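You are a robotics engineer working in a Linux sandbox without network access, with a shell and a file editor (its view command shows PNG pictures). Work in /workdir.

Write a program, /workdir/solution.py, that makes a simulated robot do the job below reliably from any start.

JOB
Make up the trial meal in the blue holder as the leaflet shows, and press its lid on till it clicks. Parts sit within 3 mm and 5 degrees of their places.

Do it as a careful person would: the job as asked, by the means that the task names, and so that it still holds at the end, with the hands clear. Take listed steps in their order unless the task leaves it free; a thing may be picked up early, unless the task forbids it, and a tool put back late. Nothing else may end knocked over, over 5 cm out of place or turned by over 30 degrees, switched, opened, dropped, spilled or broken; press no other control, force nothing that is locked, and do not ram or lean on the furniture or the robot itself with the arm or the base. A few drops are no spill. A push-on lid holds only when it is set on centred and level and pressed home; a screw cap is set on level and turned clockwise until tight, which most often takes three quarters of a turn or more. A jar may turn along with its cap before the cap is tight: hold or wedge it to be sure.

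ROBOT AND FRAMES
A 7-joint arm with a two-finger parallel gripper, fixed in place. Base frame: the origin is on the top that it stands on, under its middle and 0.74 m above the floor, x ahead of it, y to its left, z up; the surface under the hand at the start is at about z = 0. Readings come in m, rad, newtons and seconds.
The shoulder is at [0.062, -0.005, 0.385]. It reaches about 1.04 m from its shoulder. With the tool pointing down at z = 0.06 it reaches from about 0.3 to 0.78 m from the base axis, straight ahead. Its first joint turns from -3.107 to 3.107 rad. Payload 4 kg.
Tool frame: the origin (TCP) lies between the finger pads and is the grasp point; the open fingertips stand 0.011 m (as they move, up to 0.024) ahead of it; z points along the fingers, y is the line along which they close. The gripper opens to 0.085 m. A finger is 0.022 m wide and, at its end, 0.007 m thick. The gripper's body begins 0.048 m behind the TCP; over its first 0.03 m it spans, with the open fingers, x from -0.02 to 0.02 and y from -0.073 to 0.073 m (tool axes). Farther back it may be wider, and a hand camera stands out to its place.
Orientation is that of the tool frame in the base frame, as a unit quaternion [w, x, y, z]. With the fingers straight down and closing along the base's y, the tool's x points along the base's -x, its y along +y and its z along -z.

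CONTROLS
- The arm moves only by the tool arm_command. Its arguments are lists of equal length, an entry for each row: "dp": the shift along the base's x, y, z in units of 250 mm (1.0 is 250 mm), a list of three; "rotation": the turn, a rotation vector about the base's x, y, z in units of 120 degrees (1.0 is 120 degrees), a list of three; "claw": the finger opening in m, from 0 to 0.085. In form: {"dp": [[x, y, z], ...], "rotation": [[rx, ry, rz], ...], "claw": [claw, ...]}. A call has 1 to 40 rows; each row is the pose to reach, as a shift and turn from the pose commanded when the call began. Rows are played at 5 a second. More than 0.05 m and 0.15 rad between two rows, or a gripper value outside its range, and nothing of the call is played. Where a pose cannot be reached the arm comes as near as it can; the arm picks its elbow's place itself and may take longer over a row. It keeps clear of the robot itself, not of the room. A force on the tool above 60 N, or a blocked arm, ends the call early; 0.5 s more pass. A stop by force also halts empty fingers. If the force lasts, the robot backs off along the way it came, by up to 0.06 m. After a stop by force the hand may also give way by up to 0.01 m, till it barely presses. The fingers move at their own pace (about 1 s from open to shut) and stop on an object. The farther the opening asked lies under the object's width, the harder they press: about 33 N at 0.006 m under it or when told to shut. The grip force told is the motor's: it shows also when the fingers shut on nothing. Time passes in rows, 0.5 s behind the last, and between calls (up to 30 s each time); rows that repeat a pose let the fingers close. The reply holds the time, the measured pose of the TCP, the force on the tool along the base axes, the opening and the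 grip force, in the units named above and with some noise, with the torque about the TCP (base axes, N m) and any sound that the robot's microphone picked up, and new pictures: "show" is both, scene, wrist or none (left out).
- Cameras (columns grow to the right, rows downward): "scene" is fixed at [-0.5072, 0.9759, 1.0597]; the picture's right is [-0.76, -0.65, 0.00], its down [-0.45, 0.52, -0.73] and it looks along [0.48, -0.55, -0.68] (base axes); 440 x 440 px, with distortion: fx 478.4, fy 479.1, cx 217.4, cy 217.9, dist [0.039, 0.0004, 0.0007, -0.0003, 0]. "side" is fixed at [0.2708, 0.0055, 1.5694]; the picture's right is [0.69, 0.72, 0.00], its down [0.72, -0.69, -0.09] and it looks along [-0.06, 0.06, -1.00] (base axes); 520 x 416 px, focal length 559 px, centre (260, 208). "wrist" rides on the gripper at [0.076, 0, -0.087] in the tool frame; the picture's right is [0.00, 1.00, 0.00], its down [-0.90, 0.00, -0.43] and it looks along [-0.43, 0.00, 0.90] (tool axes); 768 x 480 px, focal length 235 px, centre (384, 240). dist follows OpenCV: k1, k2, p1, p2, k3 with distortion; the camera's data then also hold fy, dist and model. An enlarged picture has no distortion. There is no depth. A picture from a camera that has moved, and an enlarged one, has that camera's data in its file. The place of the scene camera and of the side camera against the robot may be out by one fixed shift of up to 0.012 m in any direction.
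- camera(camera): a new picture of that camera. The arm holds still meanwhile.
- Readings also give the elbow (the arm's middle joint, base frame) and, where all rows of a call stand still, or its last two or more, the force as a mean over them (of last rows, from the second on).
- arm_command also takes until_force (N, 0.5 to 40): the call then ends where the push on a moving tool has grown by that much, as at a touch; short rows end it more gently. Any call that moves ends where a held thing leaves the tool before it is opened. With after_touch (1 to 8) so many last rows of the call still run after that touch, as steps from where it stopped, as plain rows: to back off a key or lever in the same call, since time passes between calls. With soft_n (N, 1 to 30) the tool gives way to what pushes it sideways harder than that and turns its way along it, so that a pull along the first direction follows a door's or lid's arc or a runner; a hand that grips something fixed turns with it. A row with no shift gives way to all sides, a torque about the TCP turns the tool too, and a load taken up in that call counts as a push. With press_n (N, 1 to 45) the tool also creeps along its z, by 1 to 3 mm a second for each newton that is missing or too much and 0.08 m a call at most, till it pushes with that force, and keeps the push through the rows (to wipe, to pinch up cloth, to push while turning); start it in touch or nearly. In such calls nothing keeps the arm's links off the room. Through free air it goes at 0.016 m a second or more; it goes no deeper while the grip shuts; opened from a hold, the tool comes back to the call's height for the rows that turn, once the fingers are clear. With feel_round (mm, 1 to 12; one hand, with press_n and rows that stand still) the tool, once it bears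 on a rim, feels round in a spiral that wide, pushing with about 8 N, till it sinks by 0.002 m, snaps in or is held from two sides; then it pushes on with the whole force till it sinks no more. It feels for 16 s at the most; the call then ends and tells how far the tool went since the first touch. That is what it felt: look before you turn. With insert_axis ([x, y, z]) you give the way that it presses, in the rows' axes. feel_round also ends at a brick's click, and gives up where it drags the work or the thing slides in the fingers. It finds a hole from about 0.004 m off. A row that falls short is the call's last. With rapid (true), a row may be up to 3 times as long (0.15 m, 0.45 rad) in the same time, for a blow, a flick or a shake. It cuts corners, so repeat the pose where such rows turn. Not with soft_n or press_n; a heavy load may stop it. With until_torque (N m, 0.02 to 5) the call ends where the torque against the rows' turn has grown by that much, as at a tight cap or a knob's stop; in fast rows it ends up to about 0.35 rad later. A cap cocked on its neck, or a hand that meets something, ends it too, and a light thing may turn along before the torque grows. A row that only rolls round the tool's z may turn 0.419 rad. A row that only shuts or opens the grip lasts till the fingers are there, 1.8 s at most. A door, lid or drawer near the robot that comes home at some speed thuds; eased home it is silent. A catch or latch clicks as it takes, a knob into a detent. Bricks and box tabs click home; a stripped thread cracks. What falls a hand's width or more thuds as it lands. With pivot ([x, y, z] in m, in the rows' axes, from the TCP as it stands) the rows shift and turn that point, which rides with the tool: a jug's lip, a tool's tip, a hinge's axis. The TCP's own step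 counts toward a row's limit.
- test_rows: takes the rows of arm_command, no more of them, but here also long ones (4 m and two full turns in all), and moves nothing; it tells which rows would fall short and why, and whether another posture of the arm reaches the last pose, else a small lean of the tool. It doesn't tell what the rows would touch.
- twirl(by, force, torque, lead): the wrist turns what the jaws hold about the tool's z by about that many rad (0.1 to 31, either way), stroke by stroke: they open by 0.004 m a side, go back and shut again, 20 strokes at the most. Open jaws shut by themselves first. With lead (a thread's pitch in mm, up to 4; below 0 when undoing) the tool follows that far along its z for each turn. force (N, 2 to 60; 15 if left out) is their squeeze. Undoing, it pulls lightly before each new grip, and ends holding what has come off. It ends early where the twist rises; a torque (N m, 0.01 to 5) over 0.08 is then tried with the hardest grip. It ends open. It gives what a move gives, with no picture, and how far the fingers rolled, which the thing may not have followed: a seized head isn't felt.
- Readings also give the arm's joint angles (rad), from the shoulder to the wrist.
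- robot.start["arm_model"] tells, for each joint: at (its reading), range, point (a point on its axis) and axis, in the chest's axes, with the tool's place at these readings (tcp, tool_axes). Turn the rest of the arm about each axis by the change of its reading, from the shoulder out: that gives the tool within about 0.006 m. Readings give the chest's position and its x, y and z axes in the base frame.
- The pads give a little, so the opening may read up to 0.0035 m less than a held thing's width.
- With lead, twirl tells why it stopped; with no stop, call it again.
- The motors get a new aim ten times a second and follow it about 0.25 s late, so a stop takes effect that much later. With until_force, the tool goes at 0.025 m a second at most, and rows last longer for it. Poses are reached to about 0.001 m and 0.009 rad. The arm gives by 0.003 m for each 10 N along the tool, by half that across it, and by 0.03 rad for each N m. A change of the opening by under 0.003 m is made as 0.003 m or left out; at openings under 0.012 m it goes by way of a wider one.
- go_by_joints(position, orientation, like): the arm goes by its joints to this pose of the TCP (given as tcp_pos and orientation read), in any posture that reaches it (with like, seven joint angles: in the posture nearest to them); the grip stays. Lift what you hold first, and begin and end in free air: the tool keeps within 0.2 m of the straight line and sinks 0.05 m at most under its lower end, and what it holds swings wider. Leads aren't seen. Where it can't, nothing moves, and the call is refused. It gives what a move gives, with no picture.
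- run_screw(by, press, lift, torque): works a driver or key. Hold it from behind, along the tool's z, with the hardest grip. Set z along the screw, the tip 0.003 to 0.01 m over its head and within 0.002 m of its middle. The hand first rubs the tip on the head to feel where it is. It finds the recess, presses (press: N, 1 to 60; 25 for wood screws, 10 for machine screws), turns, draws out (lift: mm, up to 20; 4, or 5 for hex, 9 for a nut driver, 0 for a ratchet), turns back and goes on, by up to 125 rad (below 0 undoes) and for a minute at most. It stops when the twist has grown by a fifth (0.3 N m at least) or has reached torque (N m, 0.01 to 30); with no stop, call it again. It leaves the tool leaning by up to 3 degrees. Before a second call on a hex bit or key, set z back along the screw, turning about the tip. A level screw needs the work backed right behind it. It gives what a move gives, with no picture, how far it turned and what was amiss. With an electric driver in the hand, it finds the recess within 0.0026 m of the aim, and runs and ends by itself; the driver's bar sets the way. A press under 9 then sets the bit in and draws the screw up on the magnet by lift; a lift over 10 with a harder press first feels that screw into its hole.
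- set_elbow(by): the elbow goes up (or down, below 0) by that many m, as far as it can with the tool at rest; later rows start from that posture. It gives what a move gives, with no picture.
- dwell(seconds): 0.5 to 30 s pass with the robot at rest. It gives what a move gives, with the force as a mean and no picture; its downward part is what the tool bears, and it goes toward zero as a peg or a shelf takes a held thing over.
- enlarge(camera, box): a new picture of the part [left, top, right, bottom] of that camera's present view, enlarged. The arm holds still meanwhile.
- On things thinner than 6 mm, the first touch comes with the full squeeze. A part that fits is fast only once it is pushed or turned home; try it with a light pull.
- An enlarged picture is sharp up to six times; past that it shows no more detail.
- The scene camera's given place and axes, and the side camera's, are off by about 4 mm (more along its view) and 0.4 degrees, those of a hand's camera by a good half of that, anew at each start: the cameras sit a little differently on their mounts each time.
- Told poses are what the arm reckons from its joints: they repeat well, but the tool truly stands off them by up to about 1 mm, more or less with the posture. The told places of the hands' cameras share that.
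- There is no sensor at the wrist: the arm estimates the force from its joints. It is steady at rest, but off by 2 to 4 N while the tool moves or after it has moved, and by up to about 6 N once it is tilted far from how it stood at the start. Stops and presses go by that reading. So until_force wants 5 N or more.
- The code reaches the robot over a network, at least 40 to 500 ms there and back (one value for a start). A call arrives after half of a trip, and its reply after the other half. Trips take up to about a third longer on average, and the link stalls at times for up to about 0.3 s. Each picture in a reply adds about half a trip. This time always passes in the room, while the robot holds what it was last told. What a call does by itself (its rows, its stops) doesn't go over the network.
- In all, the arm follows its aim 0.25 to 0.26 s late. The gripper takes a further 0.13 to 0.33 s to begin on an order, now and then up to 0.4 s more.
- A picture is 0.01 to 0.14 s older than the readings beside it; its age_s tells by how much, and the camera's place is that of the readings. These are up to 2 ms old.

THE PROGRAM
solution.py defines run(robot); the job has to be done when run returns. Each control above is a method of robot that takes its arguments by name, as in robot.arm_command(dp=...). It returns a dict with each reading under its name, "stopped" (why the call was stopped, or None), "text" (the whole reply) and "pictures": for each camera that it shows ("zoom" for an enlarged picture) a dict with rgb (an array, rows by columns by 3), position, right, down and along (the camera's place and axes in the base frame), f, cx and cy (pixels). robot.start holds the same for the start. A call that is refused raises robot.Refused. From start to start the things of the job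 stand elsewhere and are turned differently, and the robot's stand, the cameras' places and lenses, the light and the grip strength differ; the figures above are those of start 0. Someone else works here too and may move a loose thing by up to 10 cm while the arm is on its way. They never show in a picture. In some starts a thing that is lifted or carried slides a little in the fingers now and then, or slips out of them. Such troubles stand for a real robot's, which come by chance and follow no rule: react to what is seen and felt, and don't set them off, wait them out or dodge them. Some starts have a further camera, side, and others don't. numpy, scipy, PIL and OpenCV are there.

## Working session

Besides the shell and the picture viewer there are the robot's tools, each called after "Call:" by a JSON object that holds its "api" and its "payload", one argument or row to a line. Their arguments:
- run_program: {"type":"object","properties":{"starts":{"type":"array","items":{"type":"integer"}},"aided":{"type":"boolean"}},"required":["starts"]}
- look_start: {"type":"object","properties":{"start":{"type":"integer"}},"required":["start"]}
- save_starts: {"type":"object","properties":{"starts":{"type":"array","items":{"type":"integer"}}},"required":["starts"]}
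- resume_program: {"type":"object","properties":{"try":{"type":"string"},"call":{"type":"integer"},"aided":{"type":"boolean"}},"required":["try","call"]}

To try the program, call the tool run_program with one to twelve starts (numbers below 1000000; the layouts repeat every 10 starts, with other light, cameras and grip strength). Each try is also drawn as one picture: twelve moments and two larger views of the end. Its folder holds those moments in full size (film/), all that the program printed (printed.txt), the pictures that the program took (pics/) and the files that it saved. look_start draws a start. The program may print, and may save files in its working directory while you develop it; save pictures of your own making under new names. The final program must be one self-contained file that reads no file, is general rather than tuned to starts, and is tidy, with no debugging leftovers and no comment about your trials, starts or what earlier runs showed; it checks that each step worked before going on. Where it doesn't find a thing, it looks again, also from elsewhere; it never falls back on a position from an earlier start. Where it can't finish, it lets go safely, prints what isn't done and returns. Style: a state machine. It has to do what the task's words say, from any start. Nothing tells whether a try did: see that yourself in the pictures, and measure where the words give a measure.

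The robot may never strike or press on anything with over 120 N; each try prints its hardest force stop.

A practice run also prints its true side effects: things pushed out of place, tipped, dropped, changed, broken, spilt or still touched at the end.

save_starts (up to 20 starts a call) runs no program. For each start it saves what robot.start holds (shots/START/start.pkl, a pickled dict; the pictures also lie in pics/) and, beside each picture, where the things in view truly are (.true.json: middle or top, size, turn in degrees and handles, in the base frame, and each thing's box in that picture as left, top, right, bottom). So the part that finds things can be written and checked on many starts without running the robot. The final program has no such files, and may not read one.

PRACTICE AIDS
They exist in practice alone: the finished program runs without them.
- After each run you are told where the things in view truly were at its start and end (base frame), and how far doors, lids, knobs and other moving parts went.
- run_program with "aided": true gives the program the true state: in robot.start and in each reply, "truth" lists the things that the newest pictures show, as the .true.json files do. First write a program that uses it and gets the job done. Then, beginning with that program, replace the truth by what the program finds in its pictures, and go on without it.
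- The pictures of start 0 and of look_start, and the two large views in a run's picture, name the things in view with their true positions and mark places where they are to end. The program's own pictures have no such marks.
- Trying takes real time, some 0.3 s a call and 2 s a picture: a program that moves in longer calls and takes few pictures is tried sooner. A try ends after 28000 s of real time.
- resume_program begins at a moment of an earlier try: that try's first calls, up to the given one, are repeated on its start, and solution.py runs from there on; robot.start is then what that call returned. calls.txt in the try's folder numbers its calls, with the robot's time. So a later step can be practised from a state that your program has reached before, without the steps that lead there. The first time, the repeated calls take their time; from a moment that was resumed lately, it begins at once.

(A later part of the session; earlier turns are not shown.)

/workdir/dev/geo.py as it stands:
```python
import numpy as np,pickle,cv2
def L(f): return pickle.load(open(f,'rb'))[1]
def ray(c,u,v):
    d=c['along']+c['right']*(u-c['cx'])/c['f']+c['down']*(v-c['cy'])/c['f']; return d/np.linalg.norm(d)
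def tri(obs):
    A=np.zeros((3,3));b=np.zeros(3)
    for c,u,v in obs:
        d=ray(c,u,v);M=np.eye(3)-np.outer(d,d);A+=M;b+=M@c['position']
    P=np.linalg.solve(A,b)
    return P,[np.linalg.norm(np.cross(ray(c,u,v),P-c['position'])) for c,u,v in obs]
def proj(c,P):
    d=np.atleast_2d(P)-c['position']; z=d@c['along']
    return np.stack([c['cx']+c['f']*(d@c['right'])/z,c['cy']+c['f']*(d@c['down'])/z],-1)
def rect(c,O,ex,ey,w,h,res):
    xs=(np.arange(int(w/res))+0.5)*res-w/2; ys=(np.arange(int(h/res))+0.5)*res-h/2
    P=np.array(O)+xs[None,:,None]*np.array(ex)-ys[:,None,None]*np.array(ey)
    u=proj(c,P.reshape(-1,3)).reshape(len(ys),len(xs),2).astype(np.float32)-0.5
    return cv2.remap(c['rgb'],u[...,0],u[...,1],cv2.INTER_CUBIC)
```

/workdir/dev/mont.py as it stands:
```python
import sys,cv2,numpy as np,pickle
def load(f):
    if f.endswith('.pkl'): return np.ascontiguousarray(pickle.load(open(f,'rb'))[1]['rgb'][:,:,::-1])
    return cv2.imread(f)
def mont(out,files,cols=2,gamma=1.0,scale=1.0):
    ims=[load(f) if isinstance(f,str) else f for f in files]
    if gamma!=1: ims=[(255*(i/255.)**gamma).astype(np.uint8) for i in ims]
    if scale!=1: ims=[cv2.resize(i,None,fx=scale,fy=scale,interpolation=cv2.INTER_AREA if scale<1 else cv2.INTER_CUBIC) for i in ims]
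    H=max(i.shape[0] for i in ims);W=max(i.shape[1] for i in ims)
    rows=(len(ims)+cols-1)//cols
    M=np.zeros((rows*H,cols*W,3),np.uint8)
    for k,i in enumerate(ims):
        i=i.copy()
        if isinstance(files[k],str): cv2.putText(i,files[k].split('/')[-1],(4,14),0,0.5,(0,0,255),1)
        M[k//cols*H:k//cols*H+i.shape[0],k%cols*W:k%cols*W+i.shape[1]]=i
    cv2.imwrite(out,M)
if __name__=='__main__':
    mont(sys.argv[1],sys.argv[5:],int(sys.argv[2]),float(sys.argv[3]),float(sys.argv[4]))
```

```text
truly, at the start (base frame, m): four-part tray middle [0.506, 0.099, 0.019], turned 131.0 degrees; frozen meatball middle [0.669, 0.188, 0.025], turned -25.0 degrees; frozen meatball middle [0.334, 0.177, 0.015], turned -89.0 degrees; frozen meatball middle [0.656, 0.408, 0.015], turned 153.0 degrees; frozen meatball middle [0.591, 0.198, 0.025], turned -88.0 degrees; frozen meatball middle [0.697, 0.338, 0.015], turned -96.0 degrees; frozen meatball middle [0.728, -0.046, 0.015], turned -5.0 degrees; gravy pellet middle [-0.097, -0.152, 0.01], turned -111.0 degrees; gravy pellet middle [0.172, -0.371, 0.02], turned 22.0 degrees; gravy pellet middle [0.043, -0.253, 0.02], turned -145.0 degrees; rice portion middle [0.253, -0.497, 0.012], turned -90.0 degrees; rice portion middle [0.176, -0.554, 0.012], turned 14.0 degrees; pea portion middle [0.299, -0.388, 0.011], turned -165.0 degrees; pea portion middle [0.195, -0.452, 0.011], turned 112.0 degrees; pea portion middle [-0.085, -0.407, 0.011], turned -160.0 degrees; clear lid middle [0.176, -0.212, 0.013], turned -43.0 degrees
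truly, at the end (base frame, m): four-part tray middle [0.506, 0.099, 0.019], turned 131.0 degrees; frozen meatball middle [0.669, 0.188, 0.025], turned -25.0 degrees; frozen meatball middle [0.334, 0.177, 0.015], turned -89.0 degrees; frozen meatball middle [0.656, 0.408, 0.015], turned 153.0 degrees; frozen meatball middle [0.591, 0.198, 0.025], turned -88.0 degrees; frozen meatball middle [0.697, 0.338, 0.015], turned -96.0 degrees; frozen meatball middle [0.728, -0.046, 0.015], turned -5.0 degrees; gravy pellet middle [-0.097, -0.152, 0.01], turned -111.0 degrees; gravy pellet middle [0.172, -0.371, 0.02], turned 22.0 degrees; gravy pellet middle [0.043, -0.253, 0.02], turned -145.0 degrees; rice portion middle [0.253, -0.497, 0.012], turned -90.0 degrees; rice portion middle [0.176, -0.554, 0.012], turned 14.0 degrees; pea portion middle [0.299, -0.388, 0.011], turned -165.0 degrees; pea portion middle [0.195, -0.452, 0.011], turned 112.0 degrees; pea portion middle [-0.085, -0.407, 0.011], turned -160.0 degrees; clear lid middle [0.176, -0.212, 0.013], turned -43.0 degrees
0.3127 -0.0248  0.2   ] err mm [ 0.6 -0.3 -0.1] rot [ 0.08 -0.08  0.01] q [-0.248, 0.279, -0.171, 2.398, 0.101, 0.469, 1.466] F [-0.4, 1.7, -0.8] w 0.0853 0.0 t 46.5
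W 0.0853
at [ 0.3127 -0.0248  0.2   ] err mm [ 0.6 -0.2 -0.2] rot [ 0.08 -0.08  0.01] q [-0.248, 0.279, -0.171, 2.398, 0.101, 0.468, 1.466] F [-0.3, 1.8, -0.9] w 0.03 0.1 t 48.9
W30 0.03
at [ 0.3127 -0.0248  0.2   ] err mm [ 0.6 -0.2 -0.2] rot [ 0.08 -0.08  0.08] q [-0.248, 0.279, -0.171, 2.398, 0.101, 0.469, 1.466] F [-0.4, 1.7, -0.7] w 0.0 23.8 t 51.0
at [ 0.3127 -0.0248  0.2   ] err mm [ 0.7 -0.2 -0.3] rot [ 0.08 -0.08  0.01] q [-0.248, 0.281, -0.171, 2.398, 0.101, 0.468, 1.466] F [-0.3, 1.7, -0.8] w 0.0853 0.1 t 53.9
arc [ 0.176 -0.212  0.2  ] err mm [ 0.1 -0.2  0.2] q [-0.953, 0.25, 0.145, 2.44, -0.079, 0.459, 1.669] w 0.0853 t 56.8
at [ 0.176 -0.212  0.2  ] err mm [ 0.2 -0.1  0.1] rot [ 0.19  0.17 -0.2 ] q [-0.949, 0.251, 0.147, 2.44, -0.079, 0.459, 1.66] F [-0.6, -0.1, -0.2] w 0.0853 0.0 t 58.0
arc [ 0.176 -0.212  0.2  ] err mm [ 0.4 -0.5 -0.5] q [-0.625, 0.269, 0.548, 2.456, -0.312, 0.473, 0.365] w 0.0853 t 61.7
at [ 0.176 -0.212  0.2  ] err mm [ 0.5 -0.6 -0.3] rot [-0.12 -0.2  -0.02] q [-0.625, 0.269, 0.548, 2.456, -0.312, 0.473, 0.365] F [-0.5, 1.2, 0.5] w 0.0853 0.1 t 62.8
arc [ 0.176 -0.212  0.2  ] err mm [ 0.1 -0.4  0.3] q [-0.265, 0.361, 1.037, 2.464, -0.606, 0.572, -0.843] w 0.0853 t 66.5
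at [ 0.176 -0.212  0.2  ] err mm [ 0.1 -0.5  0.3] rot [ 0.06 -0.22 -0.09] q [-0.265, 0.361, 1.037, 2.464, -0.606, 0.572, -0.841] F [0.0, 1.0, -0.5] w 0.0853 0.0 t 67.7
arc [0.3236 0.0585 0.2   ] err mm [ 0.  -0.  -0.1] q [0.34, 0.295, 0.159, 2.361, -0.101, 0.49, 0.119] w 0.0853 t 73.9
arc [0.506 0.099 0.2  ] err mm [ 0.7 -0.6  0.2] q [0.049, 0.616, -0.25, 1.756, 0.204, 0.796, 1.391] w 0.0853 t 77.5
at [0.506 0.099 0.2  ] err mm [ 0.6 -0.6  0.4] rot [-0.16 -0.02 -0.01] q [0.049, 0.614, -0.248, 1.758, 0.202, 0.794, 1.391] F [-1.9, 0.2, -1.5] w 0.0853 0.0 t 78.6
arc [0.506 0.099 0.2  ] err mm [-0.3  0.1  0.3] q [0.34, 0.597, 0.188, 1.77, -0.152, 0.791, 0.141] w 0.0853 t 82.3
at [0.506 0.099 0.2  ] err mm [-0.1  0.   0.3] rot [0.09 0.24 0.11] q [0.34, 0.597, 0.188, 1.77, -0.152, 0.791, 0.143] F [0.0, 0.7, -0.2] w 0.0853 0.2 t 83.6
arc [0.506 0.099 0.2  ] err mm [0.4 0.  0.2] q [0.623, 0.658, 0.627, 1.777, -0.49, 0.873, -1.122] w 0.0853 t 87.2
at [0.506 0.099 0.2  ] err mm [0.4 0.  0.3] rot [0.14 0.18 0.08] q [0.623, 0.658, 0.625, 1.777, -0.49, 0.873, -1.122] F [-0.3, 0.0, -0.2] w 0.0853 0.0 t 88.4

start 28: the program ran to its end; ended at 93 s after 58 calls; force stops 0; side effects: none; picture: runs/010_start28/film.png
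truly, at the start (base frame, m): four-part tray middle [0.28, 0.376, 0.019], turned -179.0 degrees; frozen meatball middle [0.506, 0.662, 0.015], turned -156.0 degrees; frozen meatball middle [0.503, 0.465, 0.015], turned -142.0 degrees; frozen meatball middle [0.411, 0.486, 0.025], turned -13.0 degrees; frozen meatball middle [0.251, 0.509, 0.025], turned 50.0 degrees; frozen meatball middle [0.076, 0.288, 0.015], turned -37.0 degrees; frozen meatball middle [0.193, 0.528, 0.015], turned -118.0 degrees; gravy pellet middle [0.342, -0.349, 0.01], turned 150.0 degrees; gravy pellet middle [0.248, -0.335, 0.01], turned -173.0 degrees; gravy pellet middle [0.249, -0.27, 0.02], turned -14.0 degrees; rice portion middle [0.458, -0.302, 0.012], turned -170.0 degrees; rice portion middle [0.114, -0.345, 0.012], turned -52.0 degrees; pea portion middle [0.275, -0.21, 0.021], turned 53.0 degrees; pea portion middle [0.509, -0.164, 0.011], turned 55.0 degrees; pea portion middle [0.382, 0.126, 0.011], turned -133.0 degrees; clear lid middle [0.29, -0.067, 0.013], turned -4.0 degrees
truly, at the end (base frame, m): four-part tray middle [0.28, 0.376, 0.019], turned -179.0 degrees; frozen meatball middle [0.506, 0.662, 0.015], turned -156.0 degrees; frozen meatball middle [0.503, 0.465, 0.015], turned -142.0 degrees; frozen meatball middle [0.411, 0.486, 0.025], turned -13.0 degrees; frozen meatball middle [0.251, 0.509, 0.025], turned 50.0 degrees; frozen meatball middle [0.076, 0.288, 0.015], turned -37.0 degrees; frozen meatball middle [0.193, 0.528, 0.015], turned -118.0 degrees; gravy pellet middle [0.342, -0.349, 0.01], turned 150.0 degrees; gravy pellet middle [0.248, -0.335, 0.01], turned -173.0 degrees; gravy pellet middle [0.249, -0.27, 0.02], turned -14.0 degrees;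 rice portion middle [0.458, -0.302, 0.012], turned -170.0 degrees; rice portion middle [0.114, -0.345, 0.012], turned -52.0 degrees; pea portion middle [0.275, -0.21, 0.021], turned 53.0 degrees; pea portion middle [0.509, -0.164, 0.011], turned 55.0 degrees; pea portion middle [0.382, 0.126, 0.011], turned -133.0 degrees; clear lid middle [0.29, -0.067, 0.013], turned -4.0 degrees
01, 0.466, 1.351] w 0.0851 t 50.5
at [0.2522 0.1503 0.2   ] err mm [0.1 0.6 0.2] rot [0.   0.   0.02] q [0.384, 0.278, -0.332, 2.421, 0.201, 0.466, 1.351] F [1.0, -0.5, 0.2] w 0.0851 0.1 t 51.6
W 0.0851
at [0.2522 0.1503 0.2   ] err mm [0.1 0.6 0.2] rot [0.   0.   0.02] q [0.384, 0.278, -0.332, 2.421, 0.201, 0.466, 1.351] F [0.8, -0.4, 0.4] w 0.0301 0.2 t 54.4
W30 0.0301
at [0.2522 0.1503 0.2   ] err mm [0.3 0.2 0.1] rot [0.   0.   0.02] q [0.382, 0.278, -0.332, 2.421, 0.201, 0.466, 1.353] F [0.2, -0.1, -1.1] w 0.0 33.4 t 56.3
at [0.2522 0.1503 0.2   ] err mm [0.3 0.2 0.1] rot [0.   0.   0.02] q [0.382, 0.278, -0.332, 2.423, 0.201, 0.464, 1.353] F [0.2, -0.1, -1.2] w 0.0848 0.0 t 58.7
arc [ 0.29  -0.067  0.2  ] err mm [0.1 0.  0. ] q [-0.284, 0.244, 0.007, 2.449, -0.007, 0.443, 1.585] w 0.0848 t 61.5
at [ 0.29  -0.067  0.2  ] err mm [ 0.   0.2 -0.2] rot [-0.02 -0.16  0.14] q [-0.281, 0.246, 0.007, 2.449, -0.003, 0.443, 1.581] F [0.4, 1.1, -1.4] w 0.0848 0.1 t 62.7
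arc [ 0.29  -0.067  0.2  ] err mm [ 0.3  0.4 -0.2] q [0.04, 0.253, 0.398, 2.456, -0.229, 0.463, 0.269] w 0.0848 t 66.3
at [ 0.29  -0.067  0.2  ] err mm [ 0.4  0.4 -0.1] rot [ 0.23 -0.03  0.14] q [0.04, 0.253, 0.398, 2.456, -0.229, 0.463, 0.271] F [1.0, -0.5, -0.9] w 0.0848 0.0 t 67.5
arc [ 0.29  -0.067  0.2  ] err mm [-0.2  0.3 -0.2] q [0.403, 0.311, 0.859, 2.468, -0.487, 0.518, -0.995] w 0.0848 t 71.2
at [ 0.29  -0.067  0.2  ] err mm [0.  0.3 0. ] rot [ 0.07 -0.09 -0.02] q [0.403, 0.309, 0.859, 2.468, -0.487, 0.518, -0.993] F [-0.4, -0.3, 0.3] w 0.0848 0.1 t 72.3
arc [0.1964 0.233  0.2   ] err mm [0.6 0.4 0.1] q [1.023, 0.3, -0.017, 2.351, 0.012, 0.496, -0.005] w 0.0848 t 78.8
arc [0.28  0.376 0.2  ] err mm [ 0.6  0.5 -0.3] q [0.749, 0.609, -0.424, 1.826, 0.339, 0.78, 1.262] w 0.0848 t 82.3
at [0.28  0.376 0.2  ] err mm [0.4 0.4 0.2] rot [ 0.    0.   -0.05] q [0.75, 0.607, -0.422, 1.827, 0.339, 0.778, 1.262] F [-0.5, -1.6, -0.2] w 0.0848 0.1 t 83.5
arc [0.28  0.376 0.2  ] err mm [ 0.2  0.6 -0.1] q [1.044, 0.56, 0.012, 1.838, -0.016, 0.744, 0.021] w 0.0848 t 87.2
at [0.28  0.376 0.2  ] err mm [ 0.3  0.5 -0.2] rot [-0.01  0.26  0.08] q [1.044, 0.56, 0.012, 1.838, -0.016, 0.744, 0.021] F [0.5, -0.7, -0.7] w 0.0848 0.1 t 88.3
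arc [0.28  0.376 0.2  ] err mm [ 0.3  0.9 -0.3] q [1.349, 0.586, 0.456, 1.852, -0.36, 0.785, -1.229] w 0.0848 t 92.1
at [0.28  0.376 0.2  ] err mm [ 0.3  0.9 -0.1] rot [0.2  0.3  0.06] q [1.347, 0.586, 0.456, 1.852, -0.36, 0.785, -1.229] F [0.8, -0.5, -0.9] w 0.0848 0.0 t 93.3

start 29: the program ran to its end; ended at 88 s after 57 calls; force stops 0; side effects: none; picture: runs/010_start29/film.png
truly, at the start (base frame, m): four-part tray middle [0.583, 0.169, 0.019], turned 134.0 degrees; frozen meatball middle [0.323, 0.288, 0.015], turned 148.0 degrees; frozen meatball middle [0.815, 0.319, 0.015], turned -123.0 degrees; frozen meatball middle [0.358, 0.19, 0.015], turned -64.0 degrees; frozen meatball middle [0.651, 0.271, 0.025], turned 128.0 degrees; frozen meatball middle [0.544, 0.372, 0.015], turned -83.0 degrees; frozen meatball middle [0.721, 0.228, 0.025], turned 137.0 degrees; gravy pellet middle [0.008, -0.362, 0.01], turned 80.0 degrees; gravy pellet middle [0.334, -0.333, 0.01], turned -104.0 degrees; gravy pellet middle [0.045, -0.243, 0.02], turned -10.0 degrees; rice portion middle [0.24, -0.457, 0.012], turned 137.0 degrees; rice portion middle [0.072, -0.16, 0.022], turned -71.0 degrees; pea portion middle [0.123, -0.335, 0.021], turned -46.0 degrees; pea portion middle [0.167, -0.306, 0.021], turned -137.0 degrees; pea portion middle [0.125, -0.421, 0.011], turned -138.0 degrees; clear lid middle [0.261, -0.171, 0.013], turned -45.0 degrees
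truly, at the end (base frame, m): four-part tray middle [0.583, 0.169, 0.019], turned 134.0 degrees; frozen meatball middle [0.323, 0.288, 0.015], turned 148.0 degrees; frozen meatball middle [0.815, 0.319, 0.015], turned -123.0 degrees; frozen meatball middle [0.358, 0.19, 0.015], turned -64.0 degrees; frozen meatball middle [0.651, 0.271, 0.025], turned 128.0 degrees; frozen meatball middle [0.544, 0.372, 0.015], turned -83.0 degrees; frozen meatball middle [0.721, 0.228, 0.025], turned 137.0 degrees; gravy pellet middle [0.008, -0.362, 0.01], turned 80.0 degrees; gravy pellet middle [0.334, -0.333, 0.01], turned -104.0 degrees; gravy pellet middle [0.045, -0.243, 0.02], turned -10.0 degrees; rice portion middle [0.24, -0.457, 0.012], turned 137.0 degrees; rice portion middle [0.072, -0.16, 0.022], turned -71.0 degrees; pea portion middle [0.123, -0.335, 0.021], turned -46.0 degrees; pea portion middle [0.167, -0.306, 0.021], turned -137.0 degrees; pea portion middle [0.125, -0.421, 0.011], turned -138.0 degrees; clear lid middle [0.261, -0.171, 0.013], turned -45.0 degrees
46] w 0.0853 t 45.6
at [0.381 0.044 0.2  ] err mm [ 0.1  0.4 -0.2] rot [-0.15 -0.17  0.06] q [-0.452, 0.517, -0.791, 2.178, 0.604, 0.674, 0.944] F [0.4, 2.4, -1.5] w 0.0853 0.0 t 46.7
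W 0.0853
at [0.381 0.044 0.2  ] err mm [ 0.1  0.5 -0.2] rot [-0.15 -0.17  0.06] q [-0.452, 0.517, -0.791, 2.178, 0.604, 0.674, 0.944] F [0.4, 2.4, -1.6] w 0.0296 0.0 t 48.8
W30 0.0296
at [0.381 0.044 0.2  ] err mm [ 0.1  0.5 -0.2] rot [-0.15 -0.17  0.06] q [-0.452, 0.517, -0.791, 2.178, 0.604, 0.674, 0.944] F [0.3, 2.4, -1.6] w 0.0 18.6 t 51.1
at [0.381 0.044 0.2  ] err mm [ 0.1  0.4 -0.3] rot [-0.15 -0.17  0.06] q [-0.452, 0.517, -0.791, 2.178, 0.604, 0.674, 0.944] F [0.4, 2.4, -1.6] w 0.0848 0.1 t 53.5
arc [ 0.261 -0.171  0.2  ] err mm [ 0.  -0.1  0.1] q [-1.21, 0.358, -0.616, 2.356, 0.408, 0.529, 1.129] w 0.0848 t 56.9
at [ 0.261 -0.171  0.2  ] err mm [ 0.1 -0.   0.1] rot [ 0.21  0.1  -0.07] q [-1.208, 0.36, -0.614, 2.356, 0.408, 0.529, 1.129] F [-0.7, 1.3, -2.6] w 0.0848 0.1 t 58.0
arc [ 0.261 -0.171  0.2  ] err mm [-0.1  0.1 -0.3] q [-0.869, 0.297, -0.188, 2.372, 0.112, 0.48, -0.11] w 0.0848 t 61.6
at [ 0.261 -0.171  0.2  ] err mm [-0.1  0.1 -0.4] rot [ 0.22 -0.08  0.26] q [-0.869, 0.297, -0.188, 2.372, 0.112, 0.48, -0.11] F [0.6, 0.3, -3.0] w 0.0848 0.1 t 62.8
arc [ 0.261 -0.171  0.2  ] err mm [0.5 0.2 0.1] q [-0.515, 0.288, 0.236, 2.379, -0.141, 0.49, -1.414] w 0.0848 t 66.4
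at [ 0.261 -0.171  0.2  ] err mm [0.5 0.2 0.2] rot [ 0.06  0.15 -0.22] q [-0.517, 0.288, 0.236, 2.379, -0.141, 0.49, -1.412] F [0.3, 1.1, -3.7] w 0.0848 0.1 t 67.6
arc [0.3169 0.083  0.2   ] err mm [-0.3  0.8  0.1] q [-0.093, 0.346, -0.503, 2.344, 0.344, 0.52, -0.375] w 0.0848 t 73.4
arc [0.583 0.169 0.2  ] err mm [-0.3  0.2 -0.2] q [-0.117, 0.941, -0.85, 1.388, 0.728, 1.141, 1.051] w 0.0848 t 76.9
at [0.583 0.169 0.2  ] err mm [-0.3 -0.1  0.1] rot [-0.03  0.16 -0.09] q [-0.117, 0.939, -0.85, 1.391, 0.73, 1.14, 1.049] F [0.1, 2.6, -1.5] w 0.0848 0.1 t 78.1
arc [0.583 0.169 0.2  ] err mm [ 0.6  0.3 -0.1] q [0.049, 0.826, -0.48, 1.396, 0.408, 1.018, -0.297] w 0.0848 t 81.7
at [0.583 0.169 0.2  ] err mm [ 0.6  0.3 -0.2] rot [0.11 0.02 0.15] q [0.049, 0.826, -0.48, 1.396, 0.408, 1.018, -0.295] F [0.2, 2.9, -3.7] w 0.0848 0.0 t 82.9
arc [0.583 0.169 0.2  ] err mm [0.7 0.1 0.4] q [0.269, 0.768, -0.075, 1.408, 0.066, 0.967, -1.62] w 0.0848 t 86.5
at [0.583 0.169 0.2  ] err mm [0.6 0.  0.1] rot [-0.07 -0.09  0.07] q [0.267, 0.768, -0.077, 1.408, 0.066, 0.967, -1.618] F [0.3, 0.7, -1.9] w 0.0848 0.1 t 87.7
```

```bash
cd /workdir; python3 dev/mont.py v/a.png 3 1 0.7 $(for s in 20 25; do for k in 0 1 2 3 4 5; do echo runs/010_start$s/sur$k.pkl; done; done); grep -h -A14 "^time_s" runs/010_start22/printed.txt | grep -E "joint angles|elbow|stopped|went|rose" ; grep -h -B1 "^time_s" runs/010_start22/printed.txt | cut -c1-200; grep -h "^holder" runs/010_start2?/printed.txt
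```

```text
joint angles: [0.337, 0.372, -0.565, 2.32, 0.389, 0.536, -0.419]
elbow: [0.2031, 0.043, 0.778]
arc [0.255 0.198 0.2  ] err mm [-0.2  0.6 -0.5] q [0.241, 0.405, -0.695, 2.316, 0.489, 0.562, -0.525] w 0.0853 t 35.3
time_s: 36.5
holder 0.25200000405311584 0.20100000500679016 0.23600000143051147 0.12600000202655792 90.0
holder 0.31116119027137756 -0.027471154928207397 0.24386075139045715 0.15085962414741516 45.451141357421875
holder 0.2549999952316284 0.1979999840259552 0.12399998307228088 0.23799997568130493 0.0
holder 0.24300000071525574 0.19900000095367432 0.24000000953674316 0.15200001001358032 90.0
holder 0.25099998712539673 0.14899998903274536 0.12399998307228088 0.23999996483325958 0.0
holder 0.3815000355243683 0.04649998992681503 0.23758789896965027 0.15132087469100952 45.0
holder 0.3824999928474426 0.045499950647354126 0.2404162883758545 0.15414926409721375 45.00002670288086
holder 0.3127385973930359 -0.024764955043792725 0.23792143166065216 0.15236921608448029 44.5692138671875
holder 0.25221577286720276 0.1503267139196396 0.12828023731708527 0.24441476166248322 0.8425258994102478
holder 0.38100001215934753 0.04399998486042023 0.23900212347507477 0.15132084488868713 45.00000762939453
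```

View /workdir/v/a.png

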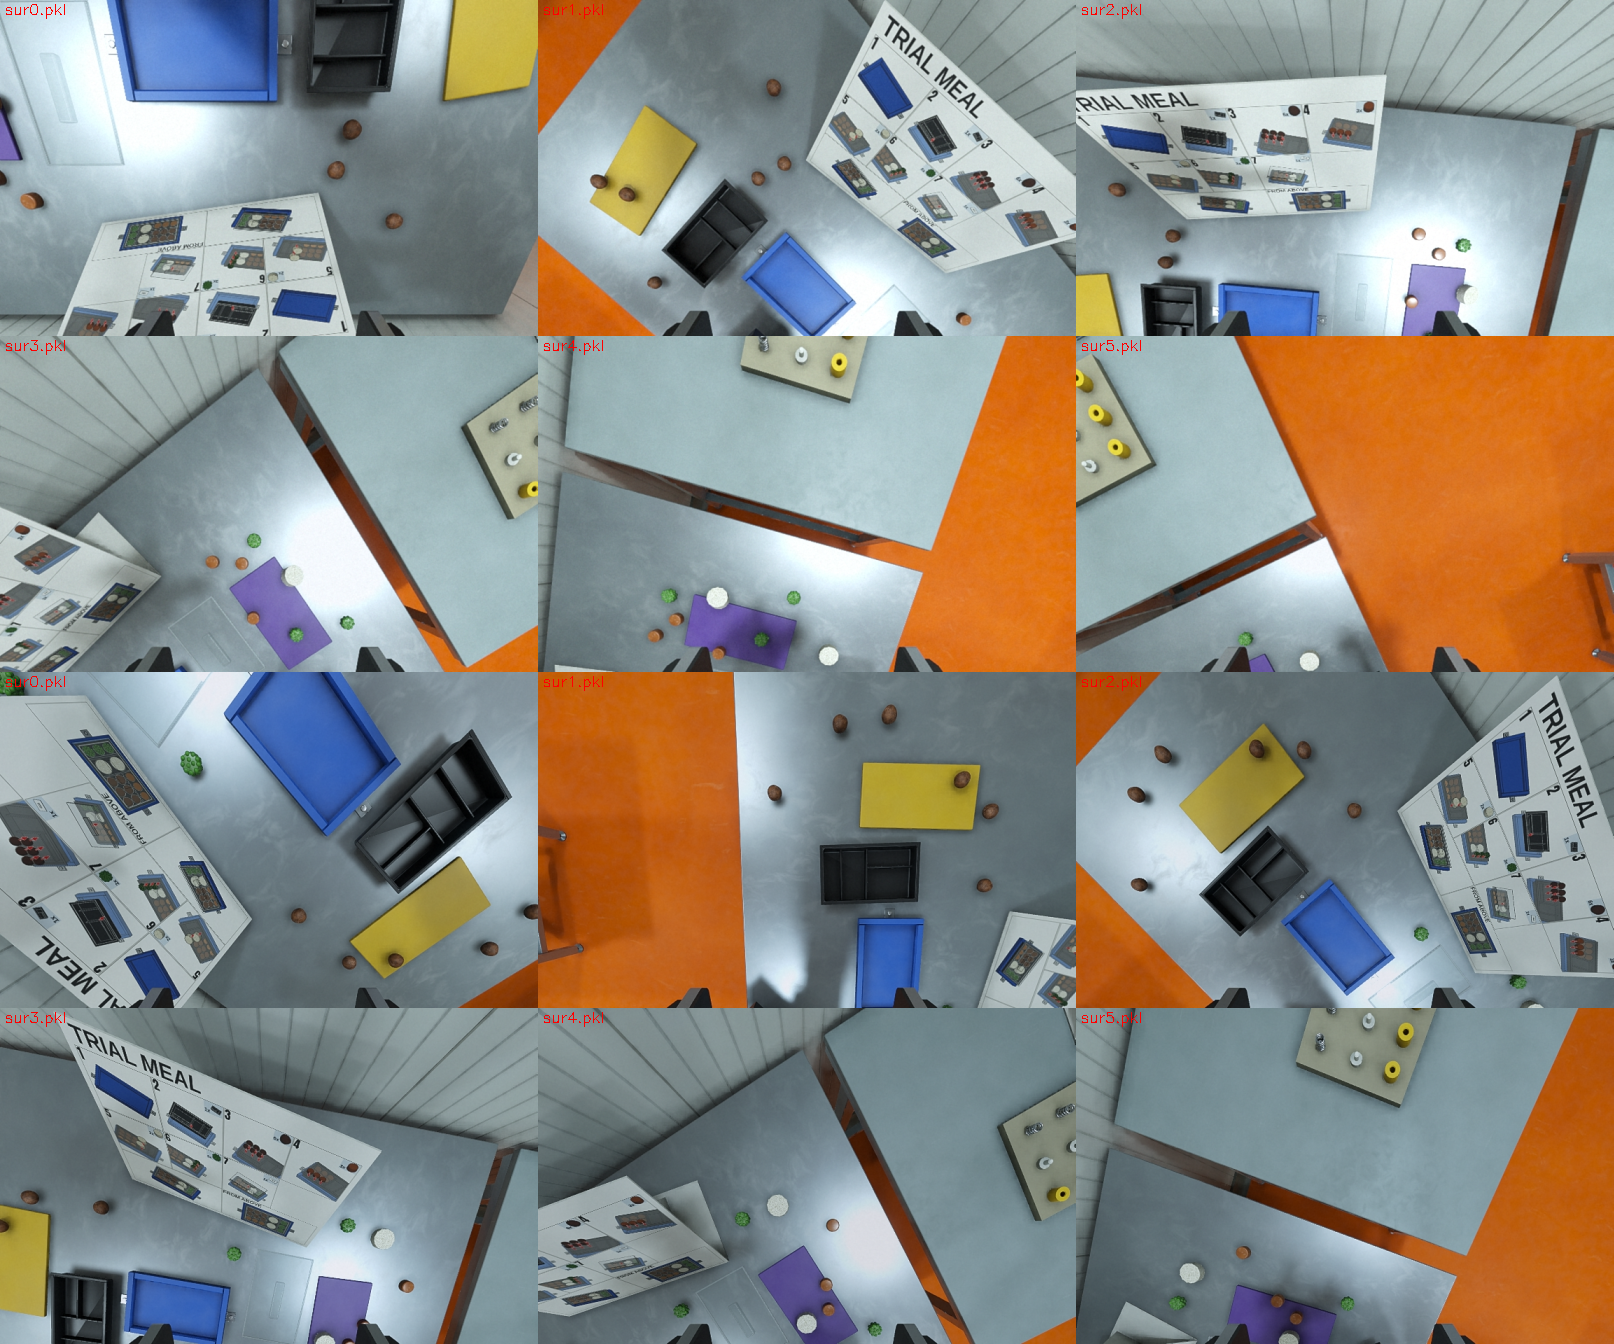

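```bash
cd /workdir; grep -h -E "REFUSED|^jgo" runs/010_start2?/printed.txt | cut -c1-330; python3 dev/mont.py v/a.png 4 1 0.5 $(for s in 20 25 27; do for k in holder0 holder1 holder2 fing1 lid0 lid1 tray0 tray1; do echo runs/010_start$s/$k.pkl; done; done)
```

```text
REFUSED [0.09304134 0.37766428 0.51629421] [ 1.48 -0.04  0.    1.57 -0.    1.34  0.  ] True it found no way there; nothing moved
REFUSED [0.09304134 0.37766428 0.51629421] [ 1.48 -0.04  0.    1.58 -0.    1.34  0.  ] True it found no way there; nothing moved
REFUSED [0.09304134 0.37766428 0.51629421] [ 1.48 -0.04  0.    1.58 -0.    1.34  0.  ] True it found no way there; nothing moved
REFUSED [0.09304134 0.37766428 0.51629421] [ 1.48 -0.04  0.    1.58 -0.    1.34  0.  ] True it found no way there; nothing moved
REFUSED [0.09304134 0.37766428 0.51629421] [ 1.48 -0.04  0.    1.58 -0.    1.34  0.  ] True it found no way there; nothing moved
REFUSED [0.09304134 0.37766428 0.51629421] [ 1.48 -0.04  0.    1.57 -0.    1.34  0.  ] True it found no way there; nothing moved
REFUSED [0.09304134 0.37766428 0.51629421] [ 1.48 -0.03  0.    1.57 -0.    1.34  0.01] True it found no way there; nothing moved
REFUSED [0.09304134 0.37766428 0.51629421] [ 1.48 -0.04  0.    1.57 -0.    1.34  0.  ] True it found no way there; nothing moved
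REFUSED [0.09304134 0.37766428 0.51629421] [ 1.48 -0.04  0.    1.57 -0.    1.34  0.  ] True it found no way there; nothing moved
REFUSED [0.09304134 0.37766428 0.51629421] [ 1.48 -0.04  0.    1.58 -0.    1.34  0.  ] True it found no way there; nothing moved
```

View /workdir/v/a.png

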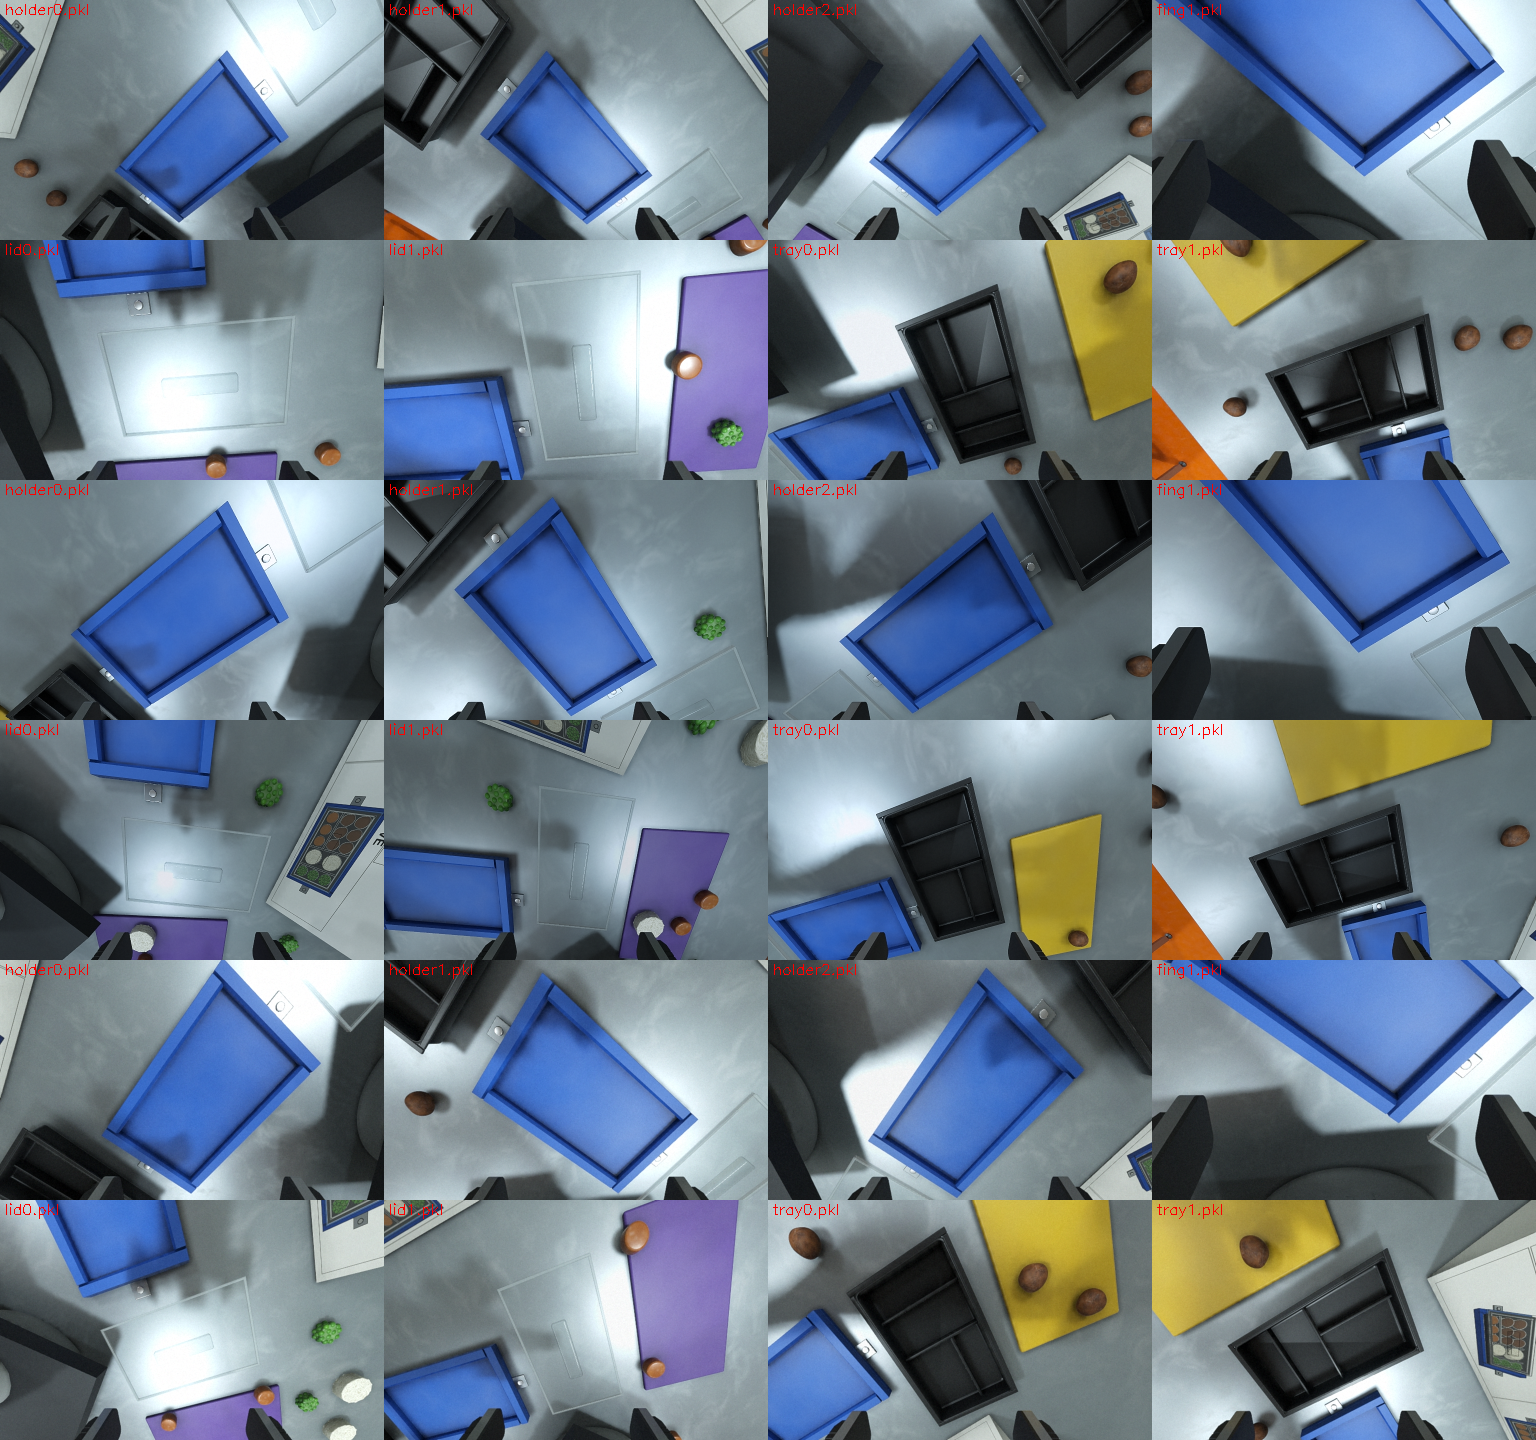

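```bash
cd /workdir; python3 dev/mont.py v/a.png 2 0.55 1 runs/010_start27/full3.pkl runs/010_start27/full1.pkl runs/010_start27/lid0.pkl runs/010_start20/holder2.pkl runs/010_start25/lid0.pkl runs/010_start20/holder0.pkl
```

```text
(no output)
```

View /workdir/v/a.png

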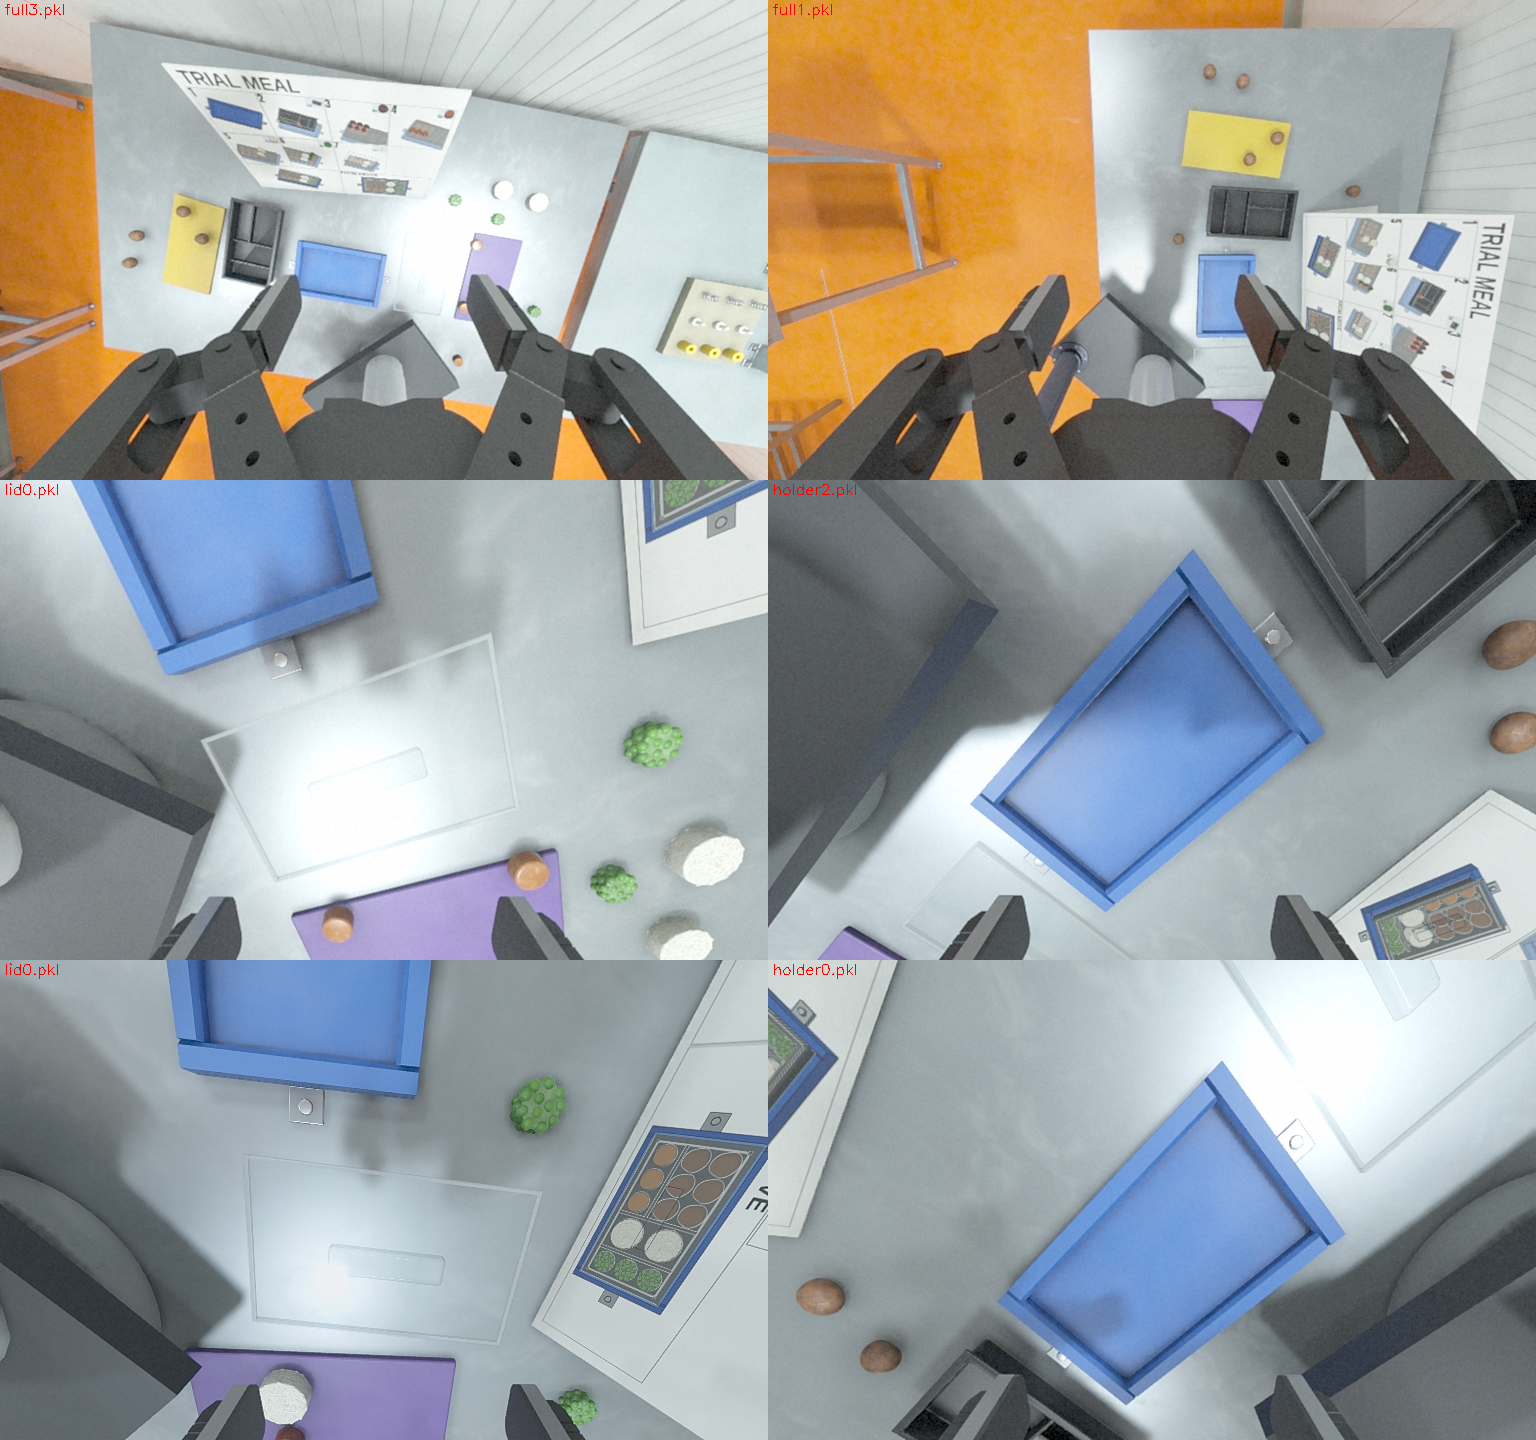

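```bash
cd /workdir; python3 - <<'E'
import sys; sys.path.insert(0,'dev')
from geo import *
f=lambda s,n:L(f'runs/010_start{s}/{n}.pkl')
np.set_printoptions(precision=4,suppress=True)
print('FR top',tri([(f(27,'lid0'),195,355),(f(25,'lid0'),179,433),(f(27,'full3'),413,323)]))
print('FR bot',tri([(f(27,'lid0'),214,335),(f(25,'lid0'),201,406),(f(20,'holder0'),487,449)]))
print('FL top',tri([(f(20,'holder2'),198,117),(f(27,'full1'),340,296)]))
def onz(c,u,v,z): d=ray(c,u,v); return c['position']+d*(z-c['position'][2])/d[2]
for z in (0.1,):
  print(onz(f(20,'holder2'),198,117,z),onz(f(27,'full1'),340,296,z),onz(f(27,'full3'),459,386,z),onz(f(27,'full1'),1071-768,355,z),onz(f(27,'full1'),1090-768,355,z))
for u,v in((161,360),(100,250),(0,210)): print('disc',onz(f(25,'lid0'),u,v,0.0),onz(f(25,'lid0'),u,v,0.02))
print(onz(f(27,'full3'),163,63,0.26),onz(f(27,'full1'),1516-768,215,0.26))
print('TL',tri([(f(27,'full3'),163,63),(f(27,'full1'),1516-768,215)]))
print('BL',tri([(f(27,'full3'),261,186),(f(27,'full1'),1305-768,212)]))
print('BR',onz(f(27,'full3'),424,198,0.0),'TR',onz(f(27,'full3'),472,91,0.26))
E
python3 dev/mont.py v/a.png 3 0.7 1.2 shots/4/pics/000_scene.png shots/7/pics/000_scene.png shots/15/pics/000_scene.png shots/12/pics/000_scene.png shots/19/pics/000_scene.png shots/18/pics/000_scene.png
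```

```text
FR top (array([ 0.1295, -0.1303,  0.1087]), [np.float64(0.0008638867812347633), np.float64(0.002864955763371325), np.float64(0.00341472582757658)])
FR bot (array([ 0.4129, -0.0726,  0.4517]), [np.float64(0.15950425763122336), np.float64(0.040563411184671765), np.float64(0.17067973050202476)])
FL top (array([0.115 , 0.2113, 0.0787]), [np.float64(0.005223195028542747), np.float64(0.005223195028542777)])
[0.1191 0.2127 0.1   ] [0.1295 0.2178 0.1   ] [-0.084  -0.1304  0.1   ] [-0.048   0.1771  0.1   ] [-0.0148  0.1439  0.1   ]
disc [ 0.0683 -0.0815  0.    ] [ 0.0853 -0.0834  0.02  ]
disc [0.1121 0.0052 0.    ] [ 0.126  -0.0027  0.02  ]
disc [0.0806 0.0683 0.    ] [0.0967 0.056  0.02  ]
[ 0.7331 -0.0996  0.26  ] [ 0.7362 -0.1059  0.26  ]
TL (array([ 0.7309, -0.1008,  0.2638]), [np.float64(0.0009292358038784235), np.float64(0.0009292358038785302)])
BL (array([ 0.6159, -0.0018,  0.0055]), [np.float64(0.0017268568878308255), np.float64(0.0017268568878308068)])
BR [ 0.3507 -0.3275  0.    ] TR [ 0.4614 -0.428   0.26  ]
```

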